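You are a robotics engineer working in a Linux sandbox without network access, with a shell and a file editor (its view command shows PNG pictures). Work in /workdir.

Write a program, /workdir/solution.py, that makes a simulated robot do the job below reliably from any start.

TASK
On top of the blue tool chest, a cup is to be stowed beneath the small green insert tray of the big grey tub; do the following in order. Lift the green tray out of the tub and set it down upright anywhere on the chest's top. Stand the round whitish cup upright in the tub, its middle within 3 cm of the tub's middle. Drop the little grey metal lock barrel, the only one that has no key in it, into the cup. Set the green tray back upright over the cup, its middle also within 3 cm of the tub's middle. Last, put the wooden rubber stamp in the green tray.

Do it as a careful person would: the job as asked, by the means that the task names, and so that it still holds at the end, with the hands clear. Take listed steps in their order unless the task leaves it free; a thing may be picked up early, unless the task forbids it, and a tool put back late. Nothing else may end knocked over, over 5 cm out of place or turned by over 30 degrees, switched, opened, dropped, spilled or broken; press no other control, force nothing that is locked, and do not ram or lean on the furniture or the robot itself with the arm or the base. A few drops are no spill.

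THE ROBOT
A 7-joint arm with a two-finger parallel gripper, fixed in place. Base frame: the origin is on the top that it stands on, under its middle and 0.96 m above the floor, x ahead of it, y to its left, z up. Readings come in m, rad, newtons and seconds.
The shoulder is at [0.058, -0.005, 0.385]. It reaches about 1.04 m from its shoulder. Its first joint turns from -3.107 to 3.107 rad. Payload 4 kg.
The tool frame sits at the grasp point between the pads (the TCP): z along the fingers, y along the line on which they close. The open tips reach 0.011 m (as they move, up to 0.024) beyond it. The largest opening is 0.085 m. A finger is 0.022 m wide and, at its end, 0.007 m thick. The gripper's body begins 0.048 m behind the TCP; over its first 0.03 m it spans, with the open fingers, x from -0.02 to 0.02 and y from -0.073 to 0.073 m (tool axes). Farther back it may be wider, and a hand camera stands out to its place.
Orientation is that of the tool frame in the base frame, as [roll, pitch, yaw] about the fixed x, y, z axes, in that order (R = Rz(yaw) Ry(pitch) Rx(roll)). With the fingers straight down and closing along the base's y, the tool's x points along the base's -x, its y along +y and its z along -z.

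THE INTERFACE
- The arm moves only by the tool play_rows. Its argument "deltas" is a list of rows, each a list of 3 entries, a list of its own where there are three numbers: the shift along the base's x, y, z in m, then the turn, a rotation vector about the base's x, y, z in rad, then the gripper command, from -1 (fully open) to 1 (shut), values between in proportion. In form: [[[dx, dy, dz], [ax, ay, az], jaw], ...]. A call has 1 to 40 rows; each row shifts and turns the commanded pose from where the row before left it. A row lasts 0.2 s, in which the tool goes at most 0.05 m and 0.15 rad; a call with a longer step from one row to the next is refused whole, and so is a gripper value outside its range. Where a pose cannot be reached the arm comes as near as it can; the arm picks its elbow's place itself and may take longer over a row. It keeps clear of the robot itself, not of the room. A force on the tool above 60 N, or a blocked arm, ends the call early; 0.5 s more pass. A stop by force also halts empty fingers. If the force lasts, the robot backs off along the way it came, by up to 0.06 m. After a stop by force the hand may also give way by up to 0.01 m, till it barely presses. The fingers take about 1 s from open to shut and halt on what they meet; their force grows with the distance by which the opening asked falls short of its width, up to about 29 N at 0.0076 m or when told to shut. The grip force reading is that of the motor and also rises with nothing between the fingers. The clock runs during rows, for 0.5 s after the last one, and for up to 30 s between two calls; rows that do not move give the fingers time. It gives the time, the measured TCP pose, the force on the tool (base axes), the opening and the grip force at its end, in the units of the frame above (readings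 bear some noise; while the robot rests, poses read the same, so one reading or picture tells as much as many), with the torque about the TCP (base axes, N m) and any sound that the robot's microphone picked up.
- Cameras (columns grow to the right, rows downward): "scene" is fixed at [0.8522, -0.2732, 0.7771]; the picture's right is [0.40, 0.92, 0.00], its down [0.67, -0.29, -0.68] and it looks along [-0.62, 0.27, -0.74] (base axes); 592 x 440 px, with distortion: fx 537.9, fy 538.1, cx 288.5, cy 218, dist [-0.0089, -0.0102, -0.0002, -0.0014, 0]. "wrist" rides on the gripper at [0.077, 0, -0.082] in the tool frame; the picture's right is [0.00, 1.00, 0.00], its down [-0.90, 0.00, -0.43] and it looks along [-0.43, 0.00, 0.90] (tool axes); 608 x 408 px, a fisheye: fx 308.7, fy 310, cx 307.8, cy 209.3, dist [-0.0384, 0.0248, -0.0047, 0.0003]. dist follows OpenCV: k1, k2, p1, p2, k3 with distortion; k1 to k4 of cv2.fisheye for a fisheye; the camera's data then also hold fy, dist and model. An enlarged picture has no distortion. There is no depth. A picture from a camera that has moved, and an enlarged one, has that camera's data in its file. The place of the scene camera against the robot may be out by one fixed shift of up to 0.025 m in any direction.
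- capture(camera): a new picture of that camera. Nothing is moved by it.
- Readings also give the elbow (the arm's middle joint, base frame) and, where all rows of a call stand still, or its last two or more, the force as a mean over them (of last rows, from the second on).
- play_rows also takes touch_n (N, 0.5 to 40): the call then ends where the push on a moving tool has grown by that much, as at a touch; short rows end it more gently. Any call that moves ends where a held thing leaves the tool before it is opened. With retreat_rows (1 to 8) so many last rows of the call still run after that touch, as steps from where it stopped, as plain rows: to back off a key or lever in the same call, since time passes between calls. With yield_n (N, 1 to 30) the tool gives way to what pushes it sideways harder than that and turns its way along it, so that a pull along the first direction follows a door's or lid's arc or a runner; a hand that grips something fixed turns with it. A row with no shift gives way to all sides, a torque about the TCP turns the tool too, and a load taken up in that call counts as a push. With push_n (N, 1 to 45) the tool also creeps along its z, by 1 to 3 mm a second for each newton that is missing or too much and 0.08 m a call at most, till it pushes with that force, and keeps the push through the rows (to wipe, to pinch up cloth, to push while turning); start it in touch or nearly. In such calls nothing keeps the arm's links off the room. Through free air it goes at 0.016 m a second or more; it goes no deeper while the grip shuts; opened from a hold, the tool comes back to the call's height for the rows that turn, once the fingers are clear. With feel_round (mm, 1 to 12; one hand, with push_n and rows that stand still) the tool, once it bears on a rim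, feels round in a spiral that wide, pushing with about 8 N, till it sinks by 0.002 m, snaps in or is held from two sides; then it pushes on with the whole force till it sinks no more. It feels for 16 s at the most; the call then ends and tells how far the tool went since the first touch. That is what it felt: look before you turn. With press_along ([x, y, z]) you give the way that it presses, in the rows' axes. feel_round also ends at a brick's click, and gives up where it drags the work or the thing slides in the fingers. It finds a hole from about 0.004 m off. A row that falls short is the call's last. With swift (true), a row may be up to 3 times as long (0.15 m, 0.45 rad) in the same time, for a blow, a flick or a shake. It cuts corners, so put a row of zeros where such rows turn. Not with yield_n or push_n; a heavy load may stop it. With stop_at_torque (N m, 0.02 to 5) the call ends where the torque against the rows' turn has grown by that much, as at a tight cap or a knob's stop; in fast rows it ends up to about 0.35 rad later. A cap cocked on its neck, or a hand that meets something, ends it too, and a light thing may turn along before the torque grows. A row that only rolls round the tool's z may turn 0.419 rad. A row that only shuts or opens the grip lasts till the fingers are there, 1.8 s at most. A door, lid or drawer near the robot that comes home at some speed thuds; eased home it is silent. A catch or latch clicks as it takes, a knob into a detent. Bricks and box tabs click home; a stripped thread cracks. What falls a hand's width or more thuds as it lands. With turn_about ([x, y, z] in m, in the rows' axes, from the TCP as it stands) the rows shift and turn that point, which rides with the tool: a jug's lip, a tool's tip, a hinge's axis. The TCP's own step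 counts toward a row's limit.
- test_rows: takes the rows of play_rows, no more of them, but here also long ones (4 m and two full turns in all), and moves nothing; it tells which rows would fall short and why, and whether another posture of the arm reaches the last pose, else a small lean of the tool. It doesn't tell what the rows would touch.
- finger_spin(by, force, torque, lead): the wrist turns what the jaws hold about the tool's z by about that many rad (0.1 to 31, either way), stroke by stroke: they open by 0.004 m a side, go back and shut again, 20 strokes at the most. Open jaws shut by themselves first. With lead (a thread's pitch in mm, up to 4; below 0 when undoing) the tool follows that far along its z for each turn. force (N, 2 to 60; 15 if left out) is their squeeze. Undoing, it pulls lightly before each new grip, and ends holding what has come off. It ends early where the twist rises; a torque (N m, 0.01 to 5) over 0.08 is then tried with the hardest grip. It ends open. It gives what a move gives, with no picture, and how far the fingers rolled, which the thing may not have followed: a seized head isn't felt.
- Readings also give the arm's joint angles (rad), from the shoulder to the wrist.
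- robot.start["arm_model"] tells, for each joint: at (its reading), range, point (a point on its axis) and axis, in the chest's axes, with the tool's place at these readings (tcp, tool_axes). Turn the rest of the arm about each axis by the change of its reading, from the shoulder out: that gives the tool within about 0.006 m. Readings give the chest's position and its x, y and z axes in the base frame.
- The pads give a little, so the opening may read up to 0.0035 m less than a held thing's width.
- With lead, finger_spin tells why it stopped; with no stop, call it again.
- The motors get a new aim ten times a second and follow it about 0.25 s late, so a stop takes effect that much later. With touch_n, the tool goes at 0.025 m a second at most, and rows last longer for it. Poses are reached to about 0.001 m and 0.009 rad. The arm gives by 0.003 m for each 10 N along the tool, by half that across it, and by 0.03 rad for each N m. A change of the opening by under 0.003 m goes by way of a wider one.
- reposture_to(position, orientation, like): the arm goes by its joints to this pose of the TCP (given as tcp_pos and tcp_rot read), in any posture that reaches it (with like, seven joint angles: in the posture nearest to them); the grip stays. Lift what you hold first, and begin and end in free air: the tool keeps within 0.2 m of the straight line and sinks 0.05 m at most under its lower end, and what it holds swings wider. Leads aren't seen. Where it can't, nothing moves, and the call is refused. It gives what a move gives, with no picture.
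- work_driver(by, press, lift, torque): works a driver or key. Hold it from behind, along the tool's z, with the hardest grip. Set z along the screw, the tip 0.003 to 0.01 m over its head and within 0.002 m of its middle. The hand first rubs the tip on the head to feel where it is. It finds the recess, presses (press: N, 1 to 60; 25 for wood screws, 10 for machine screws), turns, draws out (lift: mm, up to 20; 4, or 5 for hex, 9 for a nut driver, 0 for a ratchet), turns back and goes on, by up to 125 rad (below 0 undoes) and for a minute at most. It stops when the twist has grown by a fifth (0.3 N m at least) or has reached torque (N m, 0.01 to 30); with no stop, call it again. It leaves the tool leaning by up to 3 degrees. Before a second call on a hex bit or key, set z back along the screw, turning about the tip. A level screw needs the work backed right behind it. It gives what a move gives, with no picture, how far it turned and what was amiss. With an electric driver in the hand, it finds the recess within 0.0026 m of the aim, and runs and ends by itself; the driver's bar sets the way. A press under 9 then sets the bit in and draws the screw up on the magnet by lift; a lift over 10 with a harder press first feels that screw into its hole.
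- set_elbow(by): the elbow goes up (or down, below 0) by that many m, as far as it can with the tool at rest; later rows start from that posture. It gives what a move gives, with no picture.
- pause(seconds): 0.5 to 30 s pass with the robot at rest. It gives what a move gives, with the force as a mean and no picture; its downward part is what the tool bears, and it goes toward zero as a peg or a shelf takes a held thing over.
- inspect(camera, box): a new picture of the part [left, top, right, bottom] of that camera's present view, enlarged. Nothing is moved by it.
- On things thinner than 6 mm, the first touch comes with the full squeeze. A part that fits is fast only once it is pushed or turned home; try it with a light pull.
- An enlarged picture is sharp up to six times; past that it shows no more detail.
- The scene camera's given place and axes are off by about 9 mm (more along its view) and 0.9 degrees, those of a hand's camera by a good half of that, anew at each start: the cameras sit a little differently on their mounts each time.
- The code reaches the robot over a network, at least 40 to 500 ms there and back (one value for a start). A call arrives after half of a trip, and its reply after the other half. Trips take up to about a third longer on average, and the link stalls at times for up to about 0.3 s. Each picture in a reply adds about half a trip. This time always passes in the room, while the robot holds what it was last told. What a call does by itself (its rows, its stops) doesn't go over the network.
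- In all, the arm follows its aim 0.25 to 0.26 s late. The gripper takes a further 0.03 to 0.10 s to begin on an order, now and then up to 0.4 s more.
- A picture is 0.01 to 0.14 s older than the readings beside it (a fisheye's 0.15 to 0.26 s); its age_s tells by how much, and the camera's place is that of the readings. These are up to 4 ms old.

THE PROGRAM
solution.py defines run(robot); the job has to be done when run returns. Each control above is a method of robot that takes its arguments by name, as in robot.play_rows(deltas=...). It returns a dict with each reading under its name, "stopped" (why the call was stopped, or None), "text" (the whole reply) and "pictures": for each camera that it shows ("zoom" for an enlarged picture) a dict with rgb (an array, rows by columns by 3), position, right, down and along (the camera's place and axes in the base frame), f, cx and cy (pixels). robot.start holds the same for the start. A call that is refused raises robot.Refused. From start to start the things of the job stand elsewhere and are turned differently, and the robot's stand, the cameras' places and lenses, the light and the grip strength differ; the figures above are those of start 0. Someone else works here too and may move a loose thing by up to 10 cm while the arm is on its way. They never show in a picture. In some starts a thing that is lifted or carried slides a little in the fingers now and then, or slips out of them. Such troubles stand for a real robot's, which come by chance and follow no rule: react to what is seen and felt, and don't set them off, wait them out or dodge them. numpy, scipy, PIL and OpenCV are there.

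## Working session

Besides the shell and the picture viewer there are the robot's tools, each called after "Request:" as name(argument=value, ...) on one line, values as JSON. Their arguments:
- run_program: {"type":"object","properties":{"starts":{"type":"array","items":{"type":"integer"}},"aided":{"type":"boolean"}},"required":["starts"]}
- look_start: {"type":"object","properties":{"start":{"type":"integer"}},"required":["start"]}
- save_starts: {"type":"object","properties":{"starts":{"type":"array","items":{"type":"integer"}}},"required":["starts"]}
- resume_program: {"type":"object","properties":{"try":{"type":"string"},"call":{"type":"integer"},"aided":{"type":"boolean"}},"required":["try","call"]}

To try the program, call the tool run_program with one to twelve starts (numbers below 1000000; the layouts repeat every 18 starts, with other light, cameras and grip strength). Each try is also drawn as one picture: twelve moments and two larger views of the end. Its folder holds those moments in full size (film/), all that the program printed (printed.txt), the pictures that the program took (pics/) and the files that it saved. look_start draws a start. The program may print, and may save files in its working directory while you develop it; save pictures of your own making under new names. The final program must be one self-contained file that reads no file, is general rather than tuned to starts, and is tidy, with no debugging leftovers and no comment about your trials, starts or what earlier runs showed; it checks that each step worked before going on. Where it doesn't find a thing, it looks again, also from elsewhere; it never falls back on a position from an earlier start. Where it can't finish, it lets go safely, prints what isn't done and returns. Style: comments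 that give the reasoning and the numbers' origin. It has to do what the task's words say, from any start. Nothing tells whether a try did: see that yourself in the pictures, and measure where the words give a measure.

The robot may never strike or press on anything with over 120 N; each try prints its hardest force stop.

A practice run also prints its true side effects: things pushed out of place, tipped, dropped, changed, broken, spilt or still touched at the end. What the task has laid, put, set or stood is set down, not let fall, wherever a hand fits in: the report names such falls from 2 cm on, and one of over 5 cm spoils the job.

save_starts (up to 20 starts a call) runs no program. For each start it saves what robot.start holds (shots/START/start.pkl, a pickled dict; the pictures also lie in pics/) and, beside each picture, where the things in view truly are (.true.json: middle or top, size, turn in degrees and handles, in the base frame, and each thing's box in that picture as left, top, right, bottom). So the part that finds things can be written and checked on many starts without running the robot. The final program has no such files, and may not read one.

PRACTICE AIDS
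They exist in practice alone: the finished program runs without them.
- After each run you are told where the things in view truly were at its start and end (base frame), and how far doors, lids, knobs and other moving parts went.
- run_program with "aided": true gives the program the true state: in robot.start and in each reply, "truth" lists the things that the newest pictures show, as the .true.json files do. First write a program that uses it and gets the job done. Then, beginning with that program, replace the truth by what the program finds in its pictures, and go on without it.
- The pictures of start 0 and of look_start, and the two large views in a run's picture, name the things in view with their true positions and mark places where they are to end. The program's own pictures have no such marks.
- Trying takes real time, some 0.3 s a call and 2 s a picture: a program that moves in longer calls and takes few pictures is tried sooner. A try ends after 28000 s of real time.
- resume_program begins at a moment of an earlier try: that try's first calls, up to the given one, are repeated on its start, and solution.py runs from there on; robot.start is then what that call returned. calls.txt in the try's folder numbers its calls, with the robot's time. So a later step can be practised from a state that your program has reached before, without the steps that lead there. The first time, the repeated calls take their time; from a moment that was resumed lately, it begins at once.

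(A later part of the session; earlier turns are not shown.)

View /tmp/m.png

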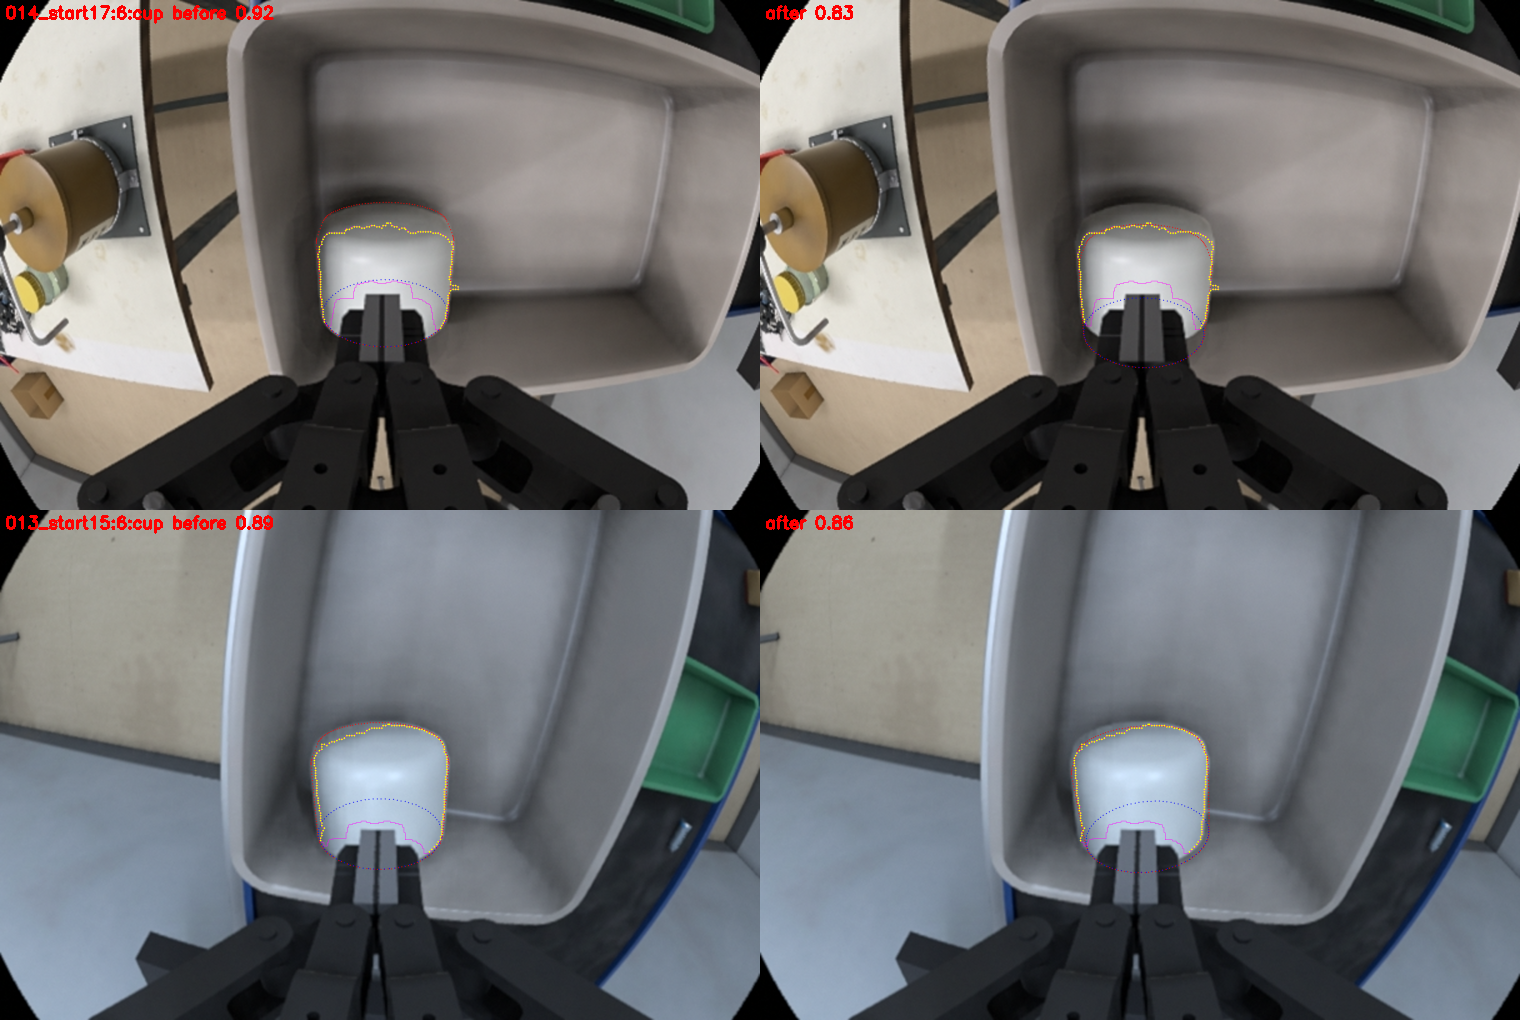

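```bash
cd /workdir && wc -l src/*.py && cat src/f_job.py
```

```text
  234 src/a_geometry.py
  427 src/b_seeing.py
   56 src/c_barrel.py
  237 src/d_planning.py
   71 src/e_arm.py
  428 src/f_job.py
 1453 total


# ---------------------------------------------------------------- looking round

def camera_over(place, heading, height):
    """The upright tool pose that puts the hand camera (77 mm out along the tool's x) over a place."""
    return pose([*place[:2], height], turn(heading * Z) @ DOWN) @ pose(-0.077 * X)


class Workplace:
    """What is known of the chest's top, and the ways of finding it out and getting about over it."""

    def __init__(self, arm):
        self.arm = arm
        self.mount, self.grey = np.zeros(6), None
        self.places = {}  # the last known pose of each thing, also while it is hidden
        self.found = set()  # the things whose places the last look round has confirmed
        self.barrel_holder = None

    def points_of(self, but=()):
        """Surface points of all that the hand or a carried thing has to keep clear of."""
        shapes = dict(SHAPES, tub=TUB)
        return np.vstack(STAND_PARTS + [apply(at, LIP if name == "chest" else shapes[name].skin)
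                                        for name, at in self.places.items() if name not in but])

    def travel(self, tool, opening):
        """Take the empty hand there with its tips above the tub's height, wherever things may have got to."""
        self.arm.opening = opening
        heights = np.maximum(skyline(self.points_of()), TUB_HEIGHT) + 0.015
        tools = route(self.arm.tool, tool, hand_skin(opening), heights)
        self.arm.move(tools[:-1:2] + [tools[-1], tool])

    def look(self):
        picture = self.arm.robot.capture(camera="wrist")["pictures"]["wrist"]
        view = View(picture, self.arm.tool, self.arm.reading["width"], self.mount)
        view.find_clear_part()
        return view

    def look_from(self, tool):
        self.travel(tool, FULL_OPENING)  # wide open, the fingers hide the least
        return self.look()

    def sort_pixels(self, views):
        for view in views:
            view.find_hues(self.grey)
            view.sort_pixels(self.places["tub"], self.places["chest"])

    def lookouts(self):
        """Two places that show the tub's inside and the mat beside it, then four more to look again from.

        The camera looks 25 degrees back under the hand and sees only 13 degrees the other way, so it
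        stands near the far edge of what it is to show.
        """
        tub, chest = self.places["tub"], self.places["chest"]
        across = chest[:3, 1] * np.sign(chest[:3, 1] @ (chest - tub)[:3, 3])
        heading, ahead = np.arctan2(across[1], across[0]), chest[:3, 0]
        side = chest[:3, 3] + ahead * (ahead @ (tub - chest)[:3, 3]) + across * (CHEST_HALF[1] - 0.04)
        lookouts = [camera_over(tub[:3, 3] - 0.05 * across, heading + np.pi, 0.28), camera_over(side, heading, 0.28),
                    camera_over(tub[:3, 3] + 0.1 * ahead, yaw_of(chest), 0.25),
                    camera_over(side + 0.12 * ahead - 0.07 * across, yaw_of(chest), 0.25)]
        cup = self.places.get("cup", tub)
        return lookouts + [camera_over(cup[:3, 3] + 0.02 * across, heading, 0.2),
                           camera_over(side - 0.1 * ahead, heading, 0.22)]

    def get_bearings(self):
        """Find tub and chest, calibrate the camera on the tub, and take stock."""
        # From 0.4 m up the camera covers some 0.5 m by 0.8 m, so these sweep the space before the robot.
        for place in ((0.5, 0), (0.5, 0.15), (0.5, -0.25), (0.4, 0.3), (0.7, 0)):
            views = [self.look_from(camera_over(place, 0, 0.32))]
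            if self.settle_on(views, *calibrate_height(views[0])):
                views += [self.look_from(tool) for tool in self.lookouts()[2::-1]]
                if self.settle_on(views, *calibrate_sideways(views, self.places["tub"], self.mount)):
                    return self.look_round(views)
            self.places.clear()
        raise Stuck("the tub was not found")

    def settle_on(self, views, tub, mount, quality):
        """Take over a calibration if it is good, and find the chest with it; gives whether it was good."""
        if quality < TUB_SEEN:
            return False
        self.mount, self.grey = mount, tub_grey(views, tub)
        for view in views:
            view.find_hues(self.grey)
        self.places.update(tub=tub, chest=search_chest(views))
        return True

    def look_round(self, views=None):
        """Find everything anew; while a thing is missing or has tumbled, look from more places."""
        views = views or [self.look_from(tool) for tool in
                          sorted(self.lookouts()[:2], key=lambda tool: gap_xy(tool, self.arm.tool))]
        self.take_stock(views)
        for first in (2, 4):
            tumbled = any(not stands(self.places[name]) for name in self.found - {"barrel"})
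            if len(self.found) < len(SHAPES) or (tumbled and first == 2):
                views += [self.look_from(tool) for tool in filter(in_reach, self.lookouts()[first:first + 2])]
                self.take_stock(views)

    def take_stock(self, views):
        tub, _, quality = fit_tub(views, self.places["tub"], self.mount, calibrate=False)
        if quality < TUB_SEEN:
            moved, _, better = fit_tub(views, search_tub(views), self.mount, calibrate=False)
            tub = moved if better > quality else tub
        self.places["tub"] = tub
        self.sort_pixels(views)
        # What the tray was put over cannot be seen; that the tray still rests at its height vouches for it.
        vouched = self.found & {"cup", "barrel"} if self.barrel_holder == "cup" else self.found & {"cup"}
        self.found = set()
        self.find("tray", views)
        if self.tray_on_cup():
            self.found |= vouched
        for name in ("cup", "stamp"):
            if name not in self.found:
                self.find(name, views)
        if "barrel" not in self.found:
            self.find_barrel(views)

    def find(self, name, views):
        at, quality = refit_thing(name, views, self.places[name]) if stands(self.places.get(name)) else (None, 0.0)
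        if quality < SURE_FIT:
            at, quality = max((at, quality), search_thing(name, views, self.places), key=lambda fit: fit[1])
        if quality > FAIR_FIT:
            self.places[name] = at
            self.found.add(name)

    def find_barrel(self, views):
        holders = ["chest", "tub"] + [name for name in ("tray", "cup") if name in self.found and stands(self.places[name])]
        at, score, holder = max(((*spot_barrel(view, holder, self.places), holder)
                                 for view in views for holder in holders), key=lambda spot: spot[1])
        if score > BARREL_SEEN:
            self.places["barrel"], self.barrel_holder = at, holder
            self.found.add("barrel")

    def check_on(self, name):
        """Look at a thing from where the hand is now; gives how far it is from where it was thought to be."""
        view, before = self.look(), self.places[name]
        self.sort_pixels([view])
        if name == "barrel":
            at, score = spot_barrel(view, self.barrel_holder, self.places)
            there = score > BARREL_SEEN
        else:
            at, quality = refit_thing(name, [view], before)
            there = quality > FAIR_FIT
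        if not there:
            raise Trouble("it is no longer where it was seen")
        moved = cKDTree(apply(before, SHAPES[name].corners)).query(apply(at, SHAPES[name].corners))[0].max()
        # One close view of a fallen thing can be out by a centimetre, and is no better than the several before.
        if name != "barrel" and not stands(before) and moved < 0.012:
            return 0.0
        self.places[name] = at
        return moved

    def rests_at(self, name, height):
        return name in self.found and abs(SHAPES[name].lowest(self.places[name]) - height) < 0.004

    def tray_on_cup(self):
        cup, tray = self.places.get("cup"), self.places.get("tray")
        return (stands(cup) and stands(tray) and self.rests_at("tray", SHAPES["cup"].highest(cup))
                and gap_xy(cup, tray) < CUP_RADIUS)

    def in_tray(self, name):
        if not {name, "tray"} <= self.found:
            return False
        local = np.linalg.inv(self.places["tray"]) @ self.places[name]
        return lies_over(self.places[name][:3, 3], "tray", self.places) and abs(SHAPES[name].lowest(local) - FLOORS["tray"][0]) < 0.012


# ---------------------------------------------------------------- the job

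class Job:
    SLIDE = 0.025  # a thing can sink this far in the fingers and still be held
    # The task allows 3 cm; what is left over covers the 4 mm that the camera may be out, several times.
    CUP_OFF, TRAY_OFF = 0.015, 0.02

    def __init__(self, robot):
        self.arm = Arm(robot)
        self.place = Workplace(self.arm)
        self.set_down = set()  # the things that the hand has last let go of standing on something
        self.failed = {name: [] for name in SHAPES}  # grips that came to nothing

    # ------------------------------------------------------------ what holds

    def tray_parked(self):
        return "tray" in self.set_down and self.place.rests_at("tray", 0) and stands(self.place.places["tray"])

    def centred(self, name, allowed):
        places = self.place.places
        return name in self.set_down and stands(places[name]) and gap_xy(places[name], places["tub"]) < allowed

    def cup_stowed(self):
        return self.place.rests_at("cup", FLOOR) and self.centred("cup", self.CUP_OFF)

    def barrel_in_cup(self):
        return "barrel" in self.place.found and self.place.barrel_holder == "cup"

    def tray_covers(self):
        return self.place.tray_on_cup() and self.centred("tray", self.TRAY_OFF)

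    def stamp_stowed(self):
        return "stamp" in self.set_down and self.place.in_tray("stamp")

    def steps_left(self):
        """The steps from the first that does not hold on, each as its words, its thing and its goals."""
        steps = [("set the tray down on the chest", "tray", self.aside),
                 ("stand the cup in the tub", "cup", self.into_tub),
                 ("drop the barrel into the cup", "barrel", self.into_cup),
                 ("set the tray over the cup", "tray", self.onto_cup),
                 ("put the stamp in the tray", "stamp", self.into_tray)]
        holds = [self.tray_parked() or (self.cup_stowed() and self.barrel_in_cup()),
                 self.cup_stowed(), self.barrel_in_cup(), self.tray_covers(), self.stamp_stowed(), False]
        return steps[holds.index(False):]

    # ------------------------------------------------------------ goals: each gives a function of the grip

    def turned(self, axes, count):
        return [turn((yaw_of(self.place.places["tub"]) + 2 * np.pi * k / count) * Z) @ axes for k in range(count)]

    def aside(self, name):
        """On the bare mat: upright, or if no grip allows that, as it lies, for a better grip next time."""
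        at, chest, others = self.place.places[name], self.place.places["chest"], self.place.points_of(but=[name])
        spots = []
        if name != "barrel":
            spots += free_spots(name, self.turned(np.eye(3), 4 if name == "tray" else 12), at[:3, 3], chest, others)
        if name != "tray" and not stands(at):
            spots += [(spot, cost + 3)
                      for spot, cost in free_spots(name, self.turned(at[:3, :3], 8), at[:3, 3], chest, others)]
        return lambda grip: spots

    def into_tub(self, name):
        """Upright in the middle. Held by its ends, the cup is laid lengthwise instead, with room to tip it up."""
        middle = self.place.places["tub"][:3, 3] * [1, 1, 0]

        def goals(grip):
            if grip.width < CUP_RADIUS:
                return [(pose(middle + (FLOOR + SHAPES[name].height / 2) * Z, axes), 0)
                        for axes in self.turned(np.eye(3), 24)]
            lying = [axes @ grip.held[:3, :3].T for axes in self.turned(turn(np.pi / 2 * Z) @ DOWN, 2)]
            return [(pose(middle + (FLOOR + CUP_RADIUS) * Z + 0.04 * axes[:, 2], axes), 2) for axes in lying]
        return goals

    def into_cup(self, name):
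        """Fingers straight down, as deep in the cup as they fit, so that the barrel cannot bounce out."""
        middle = self.place.places["cup"][:2, 3]
        tools = [(pose([*middle, z], axes), 50 * z) for axes in self.turned(DOWN, 8) for z in np.arange(0.045, 0.07, 0.004)]
        return lambda grip: [(tool @ np.linalg.inv(grip.held), cost) for tool, cost in tools]

    def onto_cup(self, name):
        cup = self.place.places["cup"]
        middle = [*cup[:2, 3], SHAPES["cup"].highest(cup) + SHAPES[name].height / 2]
        return lambda grip: [(pose(middle, axes), 0) for axes in self.turned(np.eye(3), 2)]

    def into_tray(self, name):
        """Over the cup, where it cannot tip the tray. A stamp that has fallen over is laid in lengthwise."""
        places, at = self.place.places, self.place.places[name]
        if stands(at):
            attitudes = self.turned(np.eye(3), 12)
        else:
            attitudes = self.turned(turn(-np.arctan2(at[1, 2], at[0, 2]) * Z) @ at[:3, :3], 2)
        floor = [*(places["tray"][:2, 3] + places["cup"][:2, 3]) / 2, SHAPES["tray"].lowest(places["tray"]) + FLOOR]
        return lambda grip: [(pose(floor - SHAPES[name].lowest(pose(axes=axes)) * Z, axes), 0) for axes in attitudes]

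    # ------------------------------------------------------------ moving one thing

    def plan(self, name, goals):
        """The best grip and goal that the arm's own model also finds in reach, or None."""
        options = plans(name, self.place.places[name], goals(name), self.place.points_of(but=[name]), self.failed[name])
        for grip, goal in itertools.islice(options, 12):
            stops = [self.arm.tool, hover_over(grip.tool), grip.tool, goal @ grip.held]
            tools = [tool_from(terms, z) for start, end in zip(stops, stops[1:]) for terms, z in
                     zip(np.linspace(arm_terms(start), arm_terms(end), 9)[1:], np.linspace(start[2, 3], end[2, 3], 9)[1:])]
            if self.arm.can_follow(tools):
                return grip, goal
        return None

    def approach(self, name, goals, planned):
        """Bring the open fingers round the thing, looking at it on the way. Gives the grip and the goal."""
        for _ in range(4):
            grip, goal = planned
            self.place.travel(hover_over(grip.tool), grip.opening)
            if self.place.check_on(name) < 0.004:
                break
            planned = self.plan(name, goals)
            if planned is None:
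                raise Trouble("no grip fits where it is now")
        else:
            raise Trouble("it does not keep still")
        # The first stage ends with the tips a finger's breadth short of the thing.
        ahead = within(grip.tool, apply(self.place.places[name], SHAPES[name].skin))[:, 2].min()
        short = min(tip_reach(grip.opening) + 0.012 - ahead, np.linalg.norm((self.arm.tool - grip.tool)[:3, 3]))
        if self.arm.feel(backed_off(grip.tool, short)):
            raise Trouble("the hand touched something on its way down")
        if self.place.check_on(name) > 0.006:
            raise Trouble("it has been moved")
        if self.arm.feel(grip.tool) and np.linalg.norm((self.arm.tool - grip.tool)[:3, 3]) > 0.004:
            self.failed[name].append(grip.tool)
            raise Trouble("the fingers touched something before they were round it")
        return grip, goal

    def close_on(self, name, grip):
        self.arm.set_fingers(0)
        width = self.arm.reading["width"]
        if width < Arm.EMPTY or abs(width - grip.width) > 0.009:
            self.arm.set_fingers(grip.opening)
            self.failed[name].append(grip.tool)
            raise Trouble(f"the fingers closed to {width * 1000:.0f} mm, not {grip.width * 1000:.0f} mm")
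        self.arm.holding = True
        self.set_down.discard(name)

    def lift_off(self, name, grip):
        """Raise it by a centimetre, and out from under the tub's lip if it stands that close."""
        tub, points = self.place.places["tub"], apply(self.place.places[name], SHAPES[name].skin)
        beside = outside_by(within(tub, points), *TUB_RIM)
        away = np.zeros(3)
        if self.place.rests_at(name, 0) and beside.min() < 0.006 and not lies_over(points.mean(axis=0), "tub", self.place.places):
            nearest = points[beside.argmin()]
            outward = [outside_by(within(tub, nearest + 1e-4 * axis), *TUB_RIM) - beside.min() for axis in (X, Y, Z)]
            away = np.array(outward) / 1e-4 * (0.006 - beside.min())
        return shifted(grip.tool, away + 0.01 * Z)

    def deliver(self, name, grip, start, goal, falls):
        """Carry the thing over the goal and lower it. Gives whether it has arrived there."""
        tool = goal @ grip.held
        load = within(grip.held, SHAPES[name].skin[::5])
        heights = skyline(self.place.points_of(but=[name])) + 0.01
        # The load is reckoned as if it had already slid as far down as it can.
        tools = route(start, tool, np.vstack([hand_skin(grip.width), load + self.SLIDE * Z]), heights)
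        self.arm.move([start] + tools[:-1:2] + tools[-1:])
        if falls:
            return not self.arm.feel(tool) or self.arm.tool[2, 3] < tool[2, 3] + 0.01
        return self.arm.feel(shifted(tool, -0.012 * Z)) and self.arm.tool[2, 3] < tool[2, 3] + self.SLIDE + 0.005

    def move_thing(self, name, goals, planned):
        grip, goal = self.approach(name, goals, planned)
        self.close_on(name, grip)
        origin, opening = self.place.places[name], release_opening(name, grip)
        arrived = self.deliver(name, grip, self.lift_off(name, grip), goal, falls=goals == self.into_cup)
        if not arrived:
            goal = grip.tool @ np.linalg.inv(grip.held)
            self.deliver(name, grip, shifted(self.arm.tool, 0.01 * Z), goal, falls=False)
        self.arm.set_fingers(opening)
        self.place.places[name] = goal if arrived else origin
        if not arrived:
            raise Trouble("its place was not as it had looked, so it was put back")
        self.set_down.add(name)
        self.arm.move([hover_over(self.arm.tool)])

    def right_cup(self, tools):
        self.place.travel(hover_over(tools[0]), 0)
        if self.place.check_on("cup") > 0.006:
            raise Trouble("it has rolled on")
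        touched = self.arm.feel(shifted(tools[0], -0.005 * Z))
        sunk = self.arm.tool[2, 3] - tools[0][2, 3]
        if not touched or sunk > 0.008:
            raise Trouble("it was not under the fingers")
        self.set_down.discard("cup")
        self.arm.play(self.arm.rows([shifted(tool, sunk * Z) for tool in tools[1:-1]], 0.005, 0.05), push_n=2)
        self.arm.move([tools[-1], hover_over(tools[-1])])

    def withdraw(self):
        """Whatever went wrong: lower what is held till it rests, let go, and draw the fingers out."""
        try:
            if self.arm.holding:
                self.arm.feel(shifted(self.arm.tool, -self.arm.tool[2, 3] * Z))
                self.arm.set_fingers(min(FULL_OPENING, self.arm.reading["width"] + 0.02))
        except Slipped:
            pass
        self.arm.play(self.arm.rows([hover_over(self.arm.tool)], 0.015, 0.1))

    # ------------------------------------------------------------ one round

    def in_the_way(self, name, goals):
        """The things that must go first: those in a tray that is to be moved, and strays in the tub."""
        places = self.place.places
        for other in sorted(self.place.found - {name} - ({"barrel"} if self.barrel_in_cup() else set())):
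            stray = other != "cup" and lies_over(places[other][:3, 3], "tub", places)
            if (name == "tray" and self.place.in_tray(other)) or (stray and goals in (self.into_tub, self.onto_cup)):
                yield other

    def work_on(self, name, goals):
        """Do the step; where it cannot be done as things lie, move something so that it can."""
        places = self.place.places
        if name not in self.place.found:
            raise Trouble("it is nowhere to be seen")
        if name == "cup" and abs(tilt_of(places[name]) - np.pi / 2) < 0.15:
            tools = righting_way(places[name], self.place.points_of(but=[name]))
            if tools:
                print("First the cup is stood up.")
                return self.right_cup(tools)
        obstacles = list(self.in_the_way(name, goals))
        if not obstacles:
            planned = self.plan(name, goals)
            if planned:
                return self.move_thing(name, goals, planned)
            obstacles = [name]
        # Within 12 cm, another thing can be what keeps the hand out.
        blocked = places[obstacles[0]]
        neighbours = [other for other in self.place.found - set(obstacles) if gap_xy(places[other], blocked) < 0.12]
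        for other in obstacles + sorted(neighbours, key=lambda other: gap_xy(places[other], blocked)):
            planned = self.plan(other, self.aside)
            if planned:
                print(f"First the {other} is set aside.")
                return self.move_thing(other, self.aside, planned)
        raise Trouble("no grip has room")

    def carry_out(self):
        self.place.get_bearings()
        attempts = Counter()
        while self.steps_left():
            words, name, goals = self.steps_left()[0]
            attempts[words] += 1
            if attempts[words] > 6:
                raise Stuck(f"six attempts to {words} have failed")
            print(f"Step: {words}.")
            try:
                self.work_on(name, goals)
            except Trouble as trouble:
                print(f"The {name}: {trouble}.")
                self.withdraw()
            self.place.look_round()


def run(robot):
    job = Job(robot)
    try:
        job.carry_out()
        print("Done: the cup with the barrel is under the tray, and the stamp is in the tray.")
    except (Stuck, Trouble, robot.Refused) as reason:
        job.withdraw()
        print(f"Stopped: {reason}. Not done: {'; '.join(words for words, _, _ in job.steps_left())}.")
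```

```bash
cd /workdir && cat src/a_geometry.py src/e_arm.py
```

```text
"""Stow a cup, with the lock barrel in it, under the green tray of the grey tub; the stamp goes on top.

The hand camera does all the seeing. It is first calibrated against the tub's rim; then the
outlines of the things are fitted to colour masks, on the chest and again in the hand. Each round
looks at the whole top, takes the first step that does not hold yet, and does it with a grip that
has been checked for room against all that was seen. A thing that was moved or has slipped out is
thus simply the next round's work.

Lengths are in m and angles in rad. A pose is a 4 x 4 matrix in the base frame, whose z = 0 is the
chest's top; a thing's own frame sits at the middle of its bounding box, with z up when it stands.
"""
import heapq
import itertools
from collections import Counter, namedtuple

import cv2
import numpy as np
from scipy.spatial import cKDTree
from scipy.spatial.transform import Rotation

X, Y, Z = np.eye(3)


# ---------------------------------------------------------------- geometry

def turn(vector):
    return Rotation.from_rotvec(vector).as_matrix()


def turn_vector(matrix):
    return Rotation.from_matrix(matrix).as_rotvec()


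def pose(place=(0, 0, 0), axes=np.eye(3)):
    matrix = np.eye(4)
    matrix[:3, :3], matrix[:3, 3] = axes, place
    return matrix


def level(place, yaw=0.0):
    return pose(place, turn(yaw * Z))


def shifted(at, by):
    return pose(at[:3, 3] + by, at[:3, :3])


def apply(at, points):
    return points @ at[:3, :3].T + at[:3, 3]


def within(at, points):
    """The points in the frame of that pose."""
    return (points - at[:3, 3]) @ at[:3, :3]


def wrap(angle, period=2 * np.pi):
    return (angle + period / 2) % period - period / 2


def yaw_of(at):
    return np.arctan2(at[1, 0], at[0, 0])


def tilt_of(at):
    return np.arccos(np.clip(at[2, 2], -1, 1))


def gap_xy(first, second):
    return np.linalg.norm(first[:2, 3] - second[:2, 3])


def ring(z, half_x, half_y, corner, step=0.003):
    """Evenly spaced points round a rectangle with round corners (a circle if all three are equal)."""
    angle = (np.arange(32) // 8 * 7 + np.arange(32) % 8) * np.pi / 14
    points = np.c_[np.repeat([1, -1, -1, 1], 8) * (half_x - corner) + corner * np.cos(angle),
                   np.repeat([1, 1, -1, -1], 8) * (half_y - corner) + corner * np.sin(angle),
                   np.full(32, z)]
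    return along_loop(points, step)


def along_loop(points, step):
    loop = np.vstack([points, points[:1]])
    length = np.r_[0, np.cumsum(np.linalg.norm(np.diff(loop, axis=0), axis=1))]
    at = np.linspace(0, length[-1], max(12, int(length[-1] / step)), endpoint=False)
    return np.stack([np.interp(at, length, column) for column in loop.T], axis=1)


def outside_by(points, half_x, half_y, corner):
    """Signed distance in x and y from a rectangle with round corners; below 0 inside."""
    beyond = np.abs(points[..., :2]) - [half_x - corner, half_y - corner]
    return np.linalg.norm(np.maximum(beyond, 0), axis=-1) + np.minimum(beyond.max(axis=-1), 0) - corner


def skin(profile, step):
    """Points on the surface that joins the rings (z, half x, half y, corner radius) of a profile."""
    rings = [ring(*profile[0], step)]
    for lower, upper in zip(np.array(profile), np.array(profile[1:])):
        count = int(np.ceil(np.linalg.norm((upper - lower)[:3]) / step))
        rings += [ring(*(lower + (upper - lower) * k / count), step) for k in range(1, count + 1)]
    return np.vstack(rings)


def lathe(*rows):
    return [(z, radius, radius, radius) for z, radius in rows]


class Shape:
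    """A thing as convex parts (for its outline in a picture) and as a skin of points (for room).

    Profiles count z from the thing's foot; `lining` goes on from the last ring, down the inside.
    """

    def __init__(self, height, parts, lining=()):
        foot = height / 2 * Z
        self.height = height
        self.hulls = [np.vstack([ring(*row, 0.004) for row in part]) - foot for part in parts]
        self.corners = np.vstack(self.hulls)
        self.radius = np.linalg.norm(self.corners, axis=1).max()
        # 4 mm is finer than the 7 mm of a finger tip, so no finger fits between the points unnoticed.
        self.skin = np.vstack([skin(part, 0.004) for part in parts[:-1]]
                              + [skin(parts[-1] + list(lining), 0.004)]) - foot

    def lowest(self, at):
        return apply(at, self.corners)[:, 2].min()

    def highest(self, at):
        return apply(at, self.corners)[:, 2].max()


# The things' sizes, measured in enlarged side views. Tub and tray have a lip and flared walls.
TUB_RIM, TUB_MOUTH = (0.154, 0.104, 0.025), (0.146, 0.096, 0.0177)
TUB_HEIGHT, FLOOR = 0.1, 0.004  # tub, tray and cup all have a floor 4 mm thick
CUP_RADIUS = 0.0405
TUB = Shape(TUB_HEIGHT, [[(0, 0.142, 0.092, 0.015), (0.094, 0.15, 0.1, 0.021), (0.095, *TUB_RIM), (0.1, *TUB_RIM)]],
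            [(0.1, *TUB_MOUTH), (FLOOR, 0.138, 0.088, 0.01), (FLOOR, 0.052, 0.002, 0.002)])
SHAPES = {
    "tray": Shape(0.035, [[(0, 0.063, 0.043, 0.007), (0.004, 0.0665, 0.0465, 0.009),
                           (0.031, 0.072, 0.052, 0.012), (0.035, 0.072, 0.052, 0.012)]],
                  [(0.035, 0.067, 0.047, 0.008), (FLOOR, 0.063, 0.043, 0.005), (FLOOR, 0.022, 0.002, 0.002)]),
    "cup": Shape(0.06, [lathe((0, 0.036), (0.01, CUP_RADIUS), (0.06, CUP_RADIUS))],
                 lathe((0.06, 0.037), (FLOOR, 0.036), (FLOOR, 0.002))),
    "stamp": Shape(0.078, [[(0, 0.03, 0.015, 0.001), (0.005, 0.031, 0.016, 0.002), (0.021, 0.031, 0.016, 0.002),
                            (0.022, 0.016, 0.002, 0.002)],
                           lathe((0.022, 0.0085), (0.034, 0.007)), lathe((0.034, 0.007), (0.049, 0.0085)),
                           lathe((0.049, 0.0085), (0.063, 0.015), (0.071, 0.0135), (0.076, 0.008), (0.078, 0.002))]),
    "barrel": Shape(0.033, [lathe((0, 0.003), (0.003, 0.007), (0.033, 0.007))]),
}
BARREL_RADIUS = 0.007
# The chest's top inside its blue lip, and that lip's width and height.
CHEST_HALF, LIP_WIDTH, LIP_HEIGHT = (0.328, 0.218), 0.01, 0.012
LIP = skin([(0.002, *CHEST_HALF, 0.001), (LIP_HEIGHT, *CHEST_HALF, 0.001),
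            (LIP_HEIGHT, CHEST_HALF[0] + LIP_WIDTH, CHEST_HALF[1] + LIP_WIDTH, 0.001)], 0.005)
# The robot's own stand, fixed in the base frame: round foot, mounting plate, the arm's column, a post.
STAND_PARTS = [skin(lathe((0, 0.11), (0.03, 0.11), (0.07, 0.09)), 0.008),
               skin([(0.07, 0.105, 0.17, 0.001), (0.1, 0.105, 0.17, 0.001), (0.1, 0.04, 0.1, 0.001)], 0.008)
               + [0.015, 0.04, 0],
               skin(lathe((0.1, 0.05), (0.44, 0.06)), 0.012) + [0.06, 0, 0],
               skin(lathe((0.1, 0.035), (0.44, 0.035)), 0.012) + [-0.04, 0.17, 0]]
# The level floors on which a thing can lie: height over the holder's middle, outline, and the holder's mouth.
FLOORS = {"chest": (0, (*CHEST_HALF, 0.001), None),
          "tub": (FLOOR - TUB_HEIGHT / 2, (0.138, 0.088, 0.01), (TUB_HEIGHT / 2, *TUB_MOUTH)),
          "tray": (FLOOR - 0.0175, (0.063, 0.043, 0.005), (0.0175, 0.067, 0.047, 0.008)),
          "cup": (FLOOR - 0.03, (0.036,) * 3, (0.03, 0.037, 0.037, 0.037))}


def stands(at):
    return at is not None and tilt_of(at) < 0.08


def lies_over(place, holder, places, margin=0.005):
    """Whether a place is above that holder's floor."""
    return holder in places and outside_by(within(places[holder], place), *FLOORS[holder][1]) < margin


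# ---------------------------------------------------------------- the hand

FULL_OPENING = 0.085


def tip_reach(opening):
    """How far the tips stand beyond the TCP: they swing on links 57 mm long, 24 mm out when shut."""
    return 0.024 - 0.057 + np.sqrt(0.057 ** 2 - (opening / 2 - 0.006) ** 2)


def hand_boxes(opening):
    """The hand as boxes [low corner, high corner] in the tool frame, measured in side views.

    The first four are the two finger tips (pad and backing), the rest stays off the things.
    """
    half, tip = opening / 2, tip_reach(opening)
    knuckle = 0.065 + 0.008 * min(1, opening / 0.06)
    ankle = half + 0.033
    sided = [(0.011, half, half + 0.0075, tip - 0.0375, tip),
             (0.008, half + 0.002, half + 0.0135, tip - 0.042, tip - 0.006),
             (0.0195, half + 0.001, ankle, tip - 0.056, tip - 0.04),
             (0.0195, half * 0.7, (2 * ankle + knuckle) / 3, tip - 0.066, tip - 0.056),
             (0.0195, half * 0.4, (ankle + 2 * knuckle) / 3, tip - 0.078, tip - 0.066)]
    boxes = [[(-x, min(side * inner, side * outer), back), (x, max(side * inner, side * outer), front)]
             for x, inner, outer, back, front in sided for side in (1, -1)]
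    boxes += [[(-0.02, -knuckle, -0.1), (0.02, knuckle, tip - 0.078)],
              [(-0.02, -0.025, -0.1), (0.02, 0.025, -0.048)],  # palm
              [(-0.038, -0.038, -0.15), (0.038, 0.038, -0.1)],  # coupling
              [(-0.057, -0.022, -0.126), (-0.03, 0.022, -0.085)],  # connector box
              [(0.038, -0.015, -0.13), (0.1, 0.015, -0.085)],  # hand camera
              [(-0.047, -0.047, -0.33), (0.082, 0.047, -0.138)]]  # wrist with its sensor head
    return np.array(boxes)


def box_corners(boxes):
    picks = np.array(list(itertools.product((0, 1), repeat=3)))
    return boxes[:, picks, np.arange(3)]


def hand_skin(opening):
    """Points through the hand, at most 25 mm apart."""
    return np.vstack([list(itertools.product(*(np.linspace(a, b, 2 + int((b - a) / 0.025)) for a, b in zip(*box))))
                      for box in hand_boxes(opening)])


def room_for_hand(tool, opening, points):
    """How far the hand passes beside the nearest of the points as it comes along its fingers to that pose.

    Ahead, the tips need only 1 mm, since they go down to floors whose height is known; the rest needs 4.
    """
    boxes = hand_boxes(opening)
    tips = np.arange(len(boxes)) < 4
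    fronts = boxes[:, 1, 2] + np.where(tips, 0.001, 0.004)
    if np.any(apply(tool, box_corners(boxes))[..., 2].min(axis=1) < np.where(tips, 0.001, LIP_HEIGHT)):
        return -1.0
    local = within(tool, points)
    local = local[(np.abs(local[:, :2]).max(axis=1) < 0.13) & (local[:, 2] < fronts.max()) & (local[:, 2] > -0.45)]
    beside = np.maximum(boxes[:, None, 0, :2] - local[:, :2], local[:, :2] - boxes[:, None, 1, :2]).max(axis=2)
    return beside[local[:, 2] < fronts[:, None]].min(initial=0.03)


# ---------------------------------------------------------------- the arm

class Trouble(Exception):
    """A step did not go as planned. The next round looks afresh."""


class Slipped(Trouble):
    """The thing is no longer in the fingers."""


class Stuck(Exception):
    """The job cannot be finished."""


class Arm:
    EMPTY = 0.0012  # shut on nothing the opening reads 0; the thinnest wall, the tray's, reads 0.0026

    def __init__(self, robot):
        self.robot, self.reading = robot, robot.start
        self.opening, self.holding = FULL_OPENING, False

    @property
    def tool(self):
        return pose(self.reading["tcp_pos"], Rotation.from_euler("xyz", self.reading["tcp_rot"]).as_matrix())

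    def rows(self, tools, step, swing):
        """Rows from the measured pose on, so that errors of following never add up."""
        rows = []
        for start, end in zip([self.tool] + tools, tools):
            shift, spin = end[:3, 3] - start[:3, 3], turn_vector(end[:3, :3] @ start[:3, :3].T)
            count = int(np.ceil(max(np.linalg.norm(shift) / step, np.linalg.norm(spin) / swing, 1e-9)))
            rows += [[(shift / count).tolist(), (spin / count).tolist(), 1 - 2 * self.opening / FULL_OPENING]] * count
        return rows

    def play(self, rows, **stops):
        """Play the rows; gives whether a force or a block has ended them early."""
        for first in range(0, len(rows), 40):
            self.reading = self.robot.play_rows(deltas=rows[first:first + 40], **stops)
            if self.holding and self.reading["width"] < self.EMPTY or "left the tool" in (self.reading["stopped"] or ""):
                self.holding = False
                raise Slipped("it slipped from the fingers")
            if self.reading["stopped"]:
                return True
        return False

    def rest(self, count):
        return self.play(self.rows([self.tool], 1, 1) * count)

    def move(self, tools):
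        """Go through free air. Two rows of rest at the end let the arm, and so the next picture, catch up."""
        rows = self.rows(tools, 0.03, 0.14)
        if self.play(rows + [[[0, 0, 0], [0, 0, 0], rows[0][2]]] * 2):
            raise Trouble("the arm met something on its way")
        if np.linalg.norm((self.tool - tools[-1])[:3, 3]) > 0.01:
            raise Trouble("the arm fell short")

    def feel(self, *tools):
        """Go at 2 cm a second till a push of 3 N (the readings' noise is 0.5 N); gives whether there was one."""
        rows = self.rows(list(tools), 0.004, 0.05)
        return self.play(rows + [[[0, 0, 0], [0, 0, 0], rows[0][2]]] * 2, touch_n=3)

    def set_fingers(self, opening):
        """Seven rows cover the fingers' second of travel and their delay of up to 0.4 s."""
        self.opening, self.holding = opening, False
        self.rest(7)

    def can_follow(self, tools):
        rows = self.rows(tools, 1, 1.5)
        return "would fall short" not in self.robot.test_rows(deltas=rows)["text"]
```

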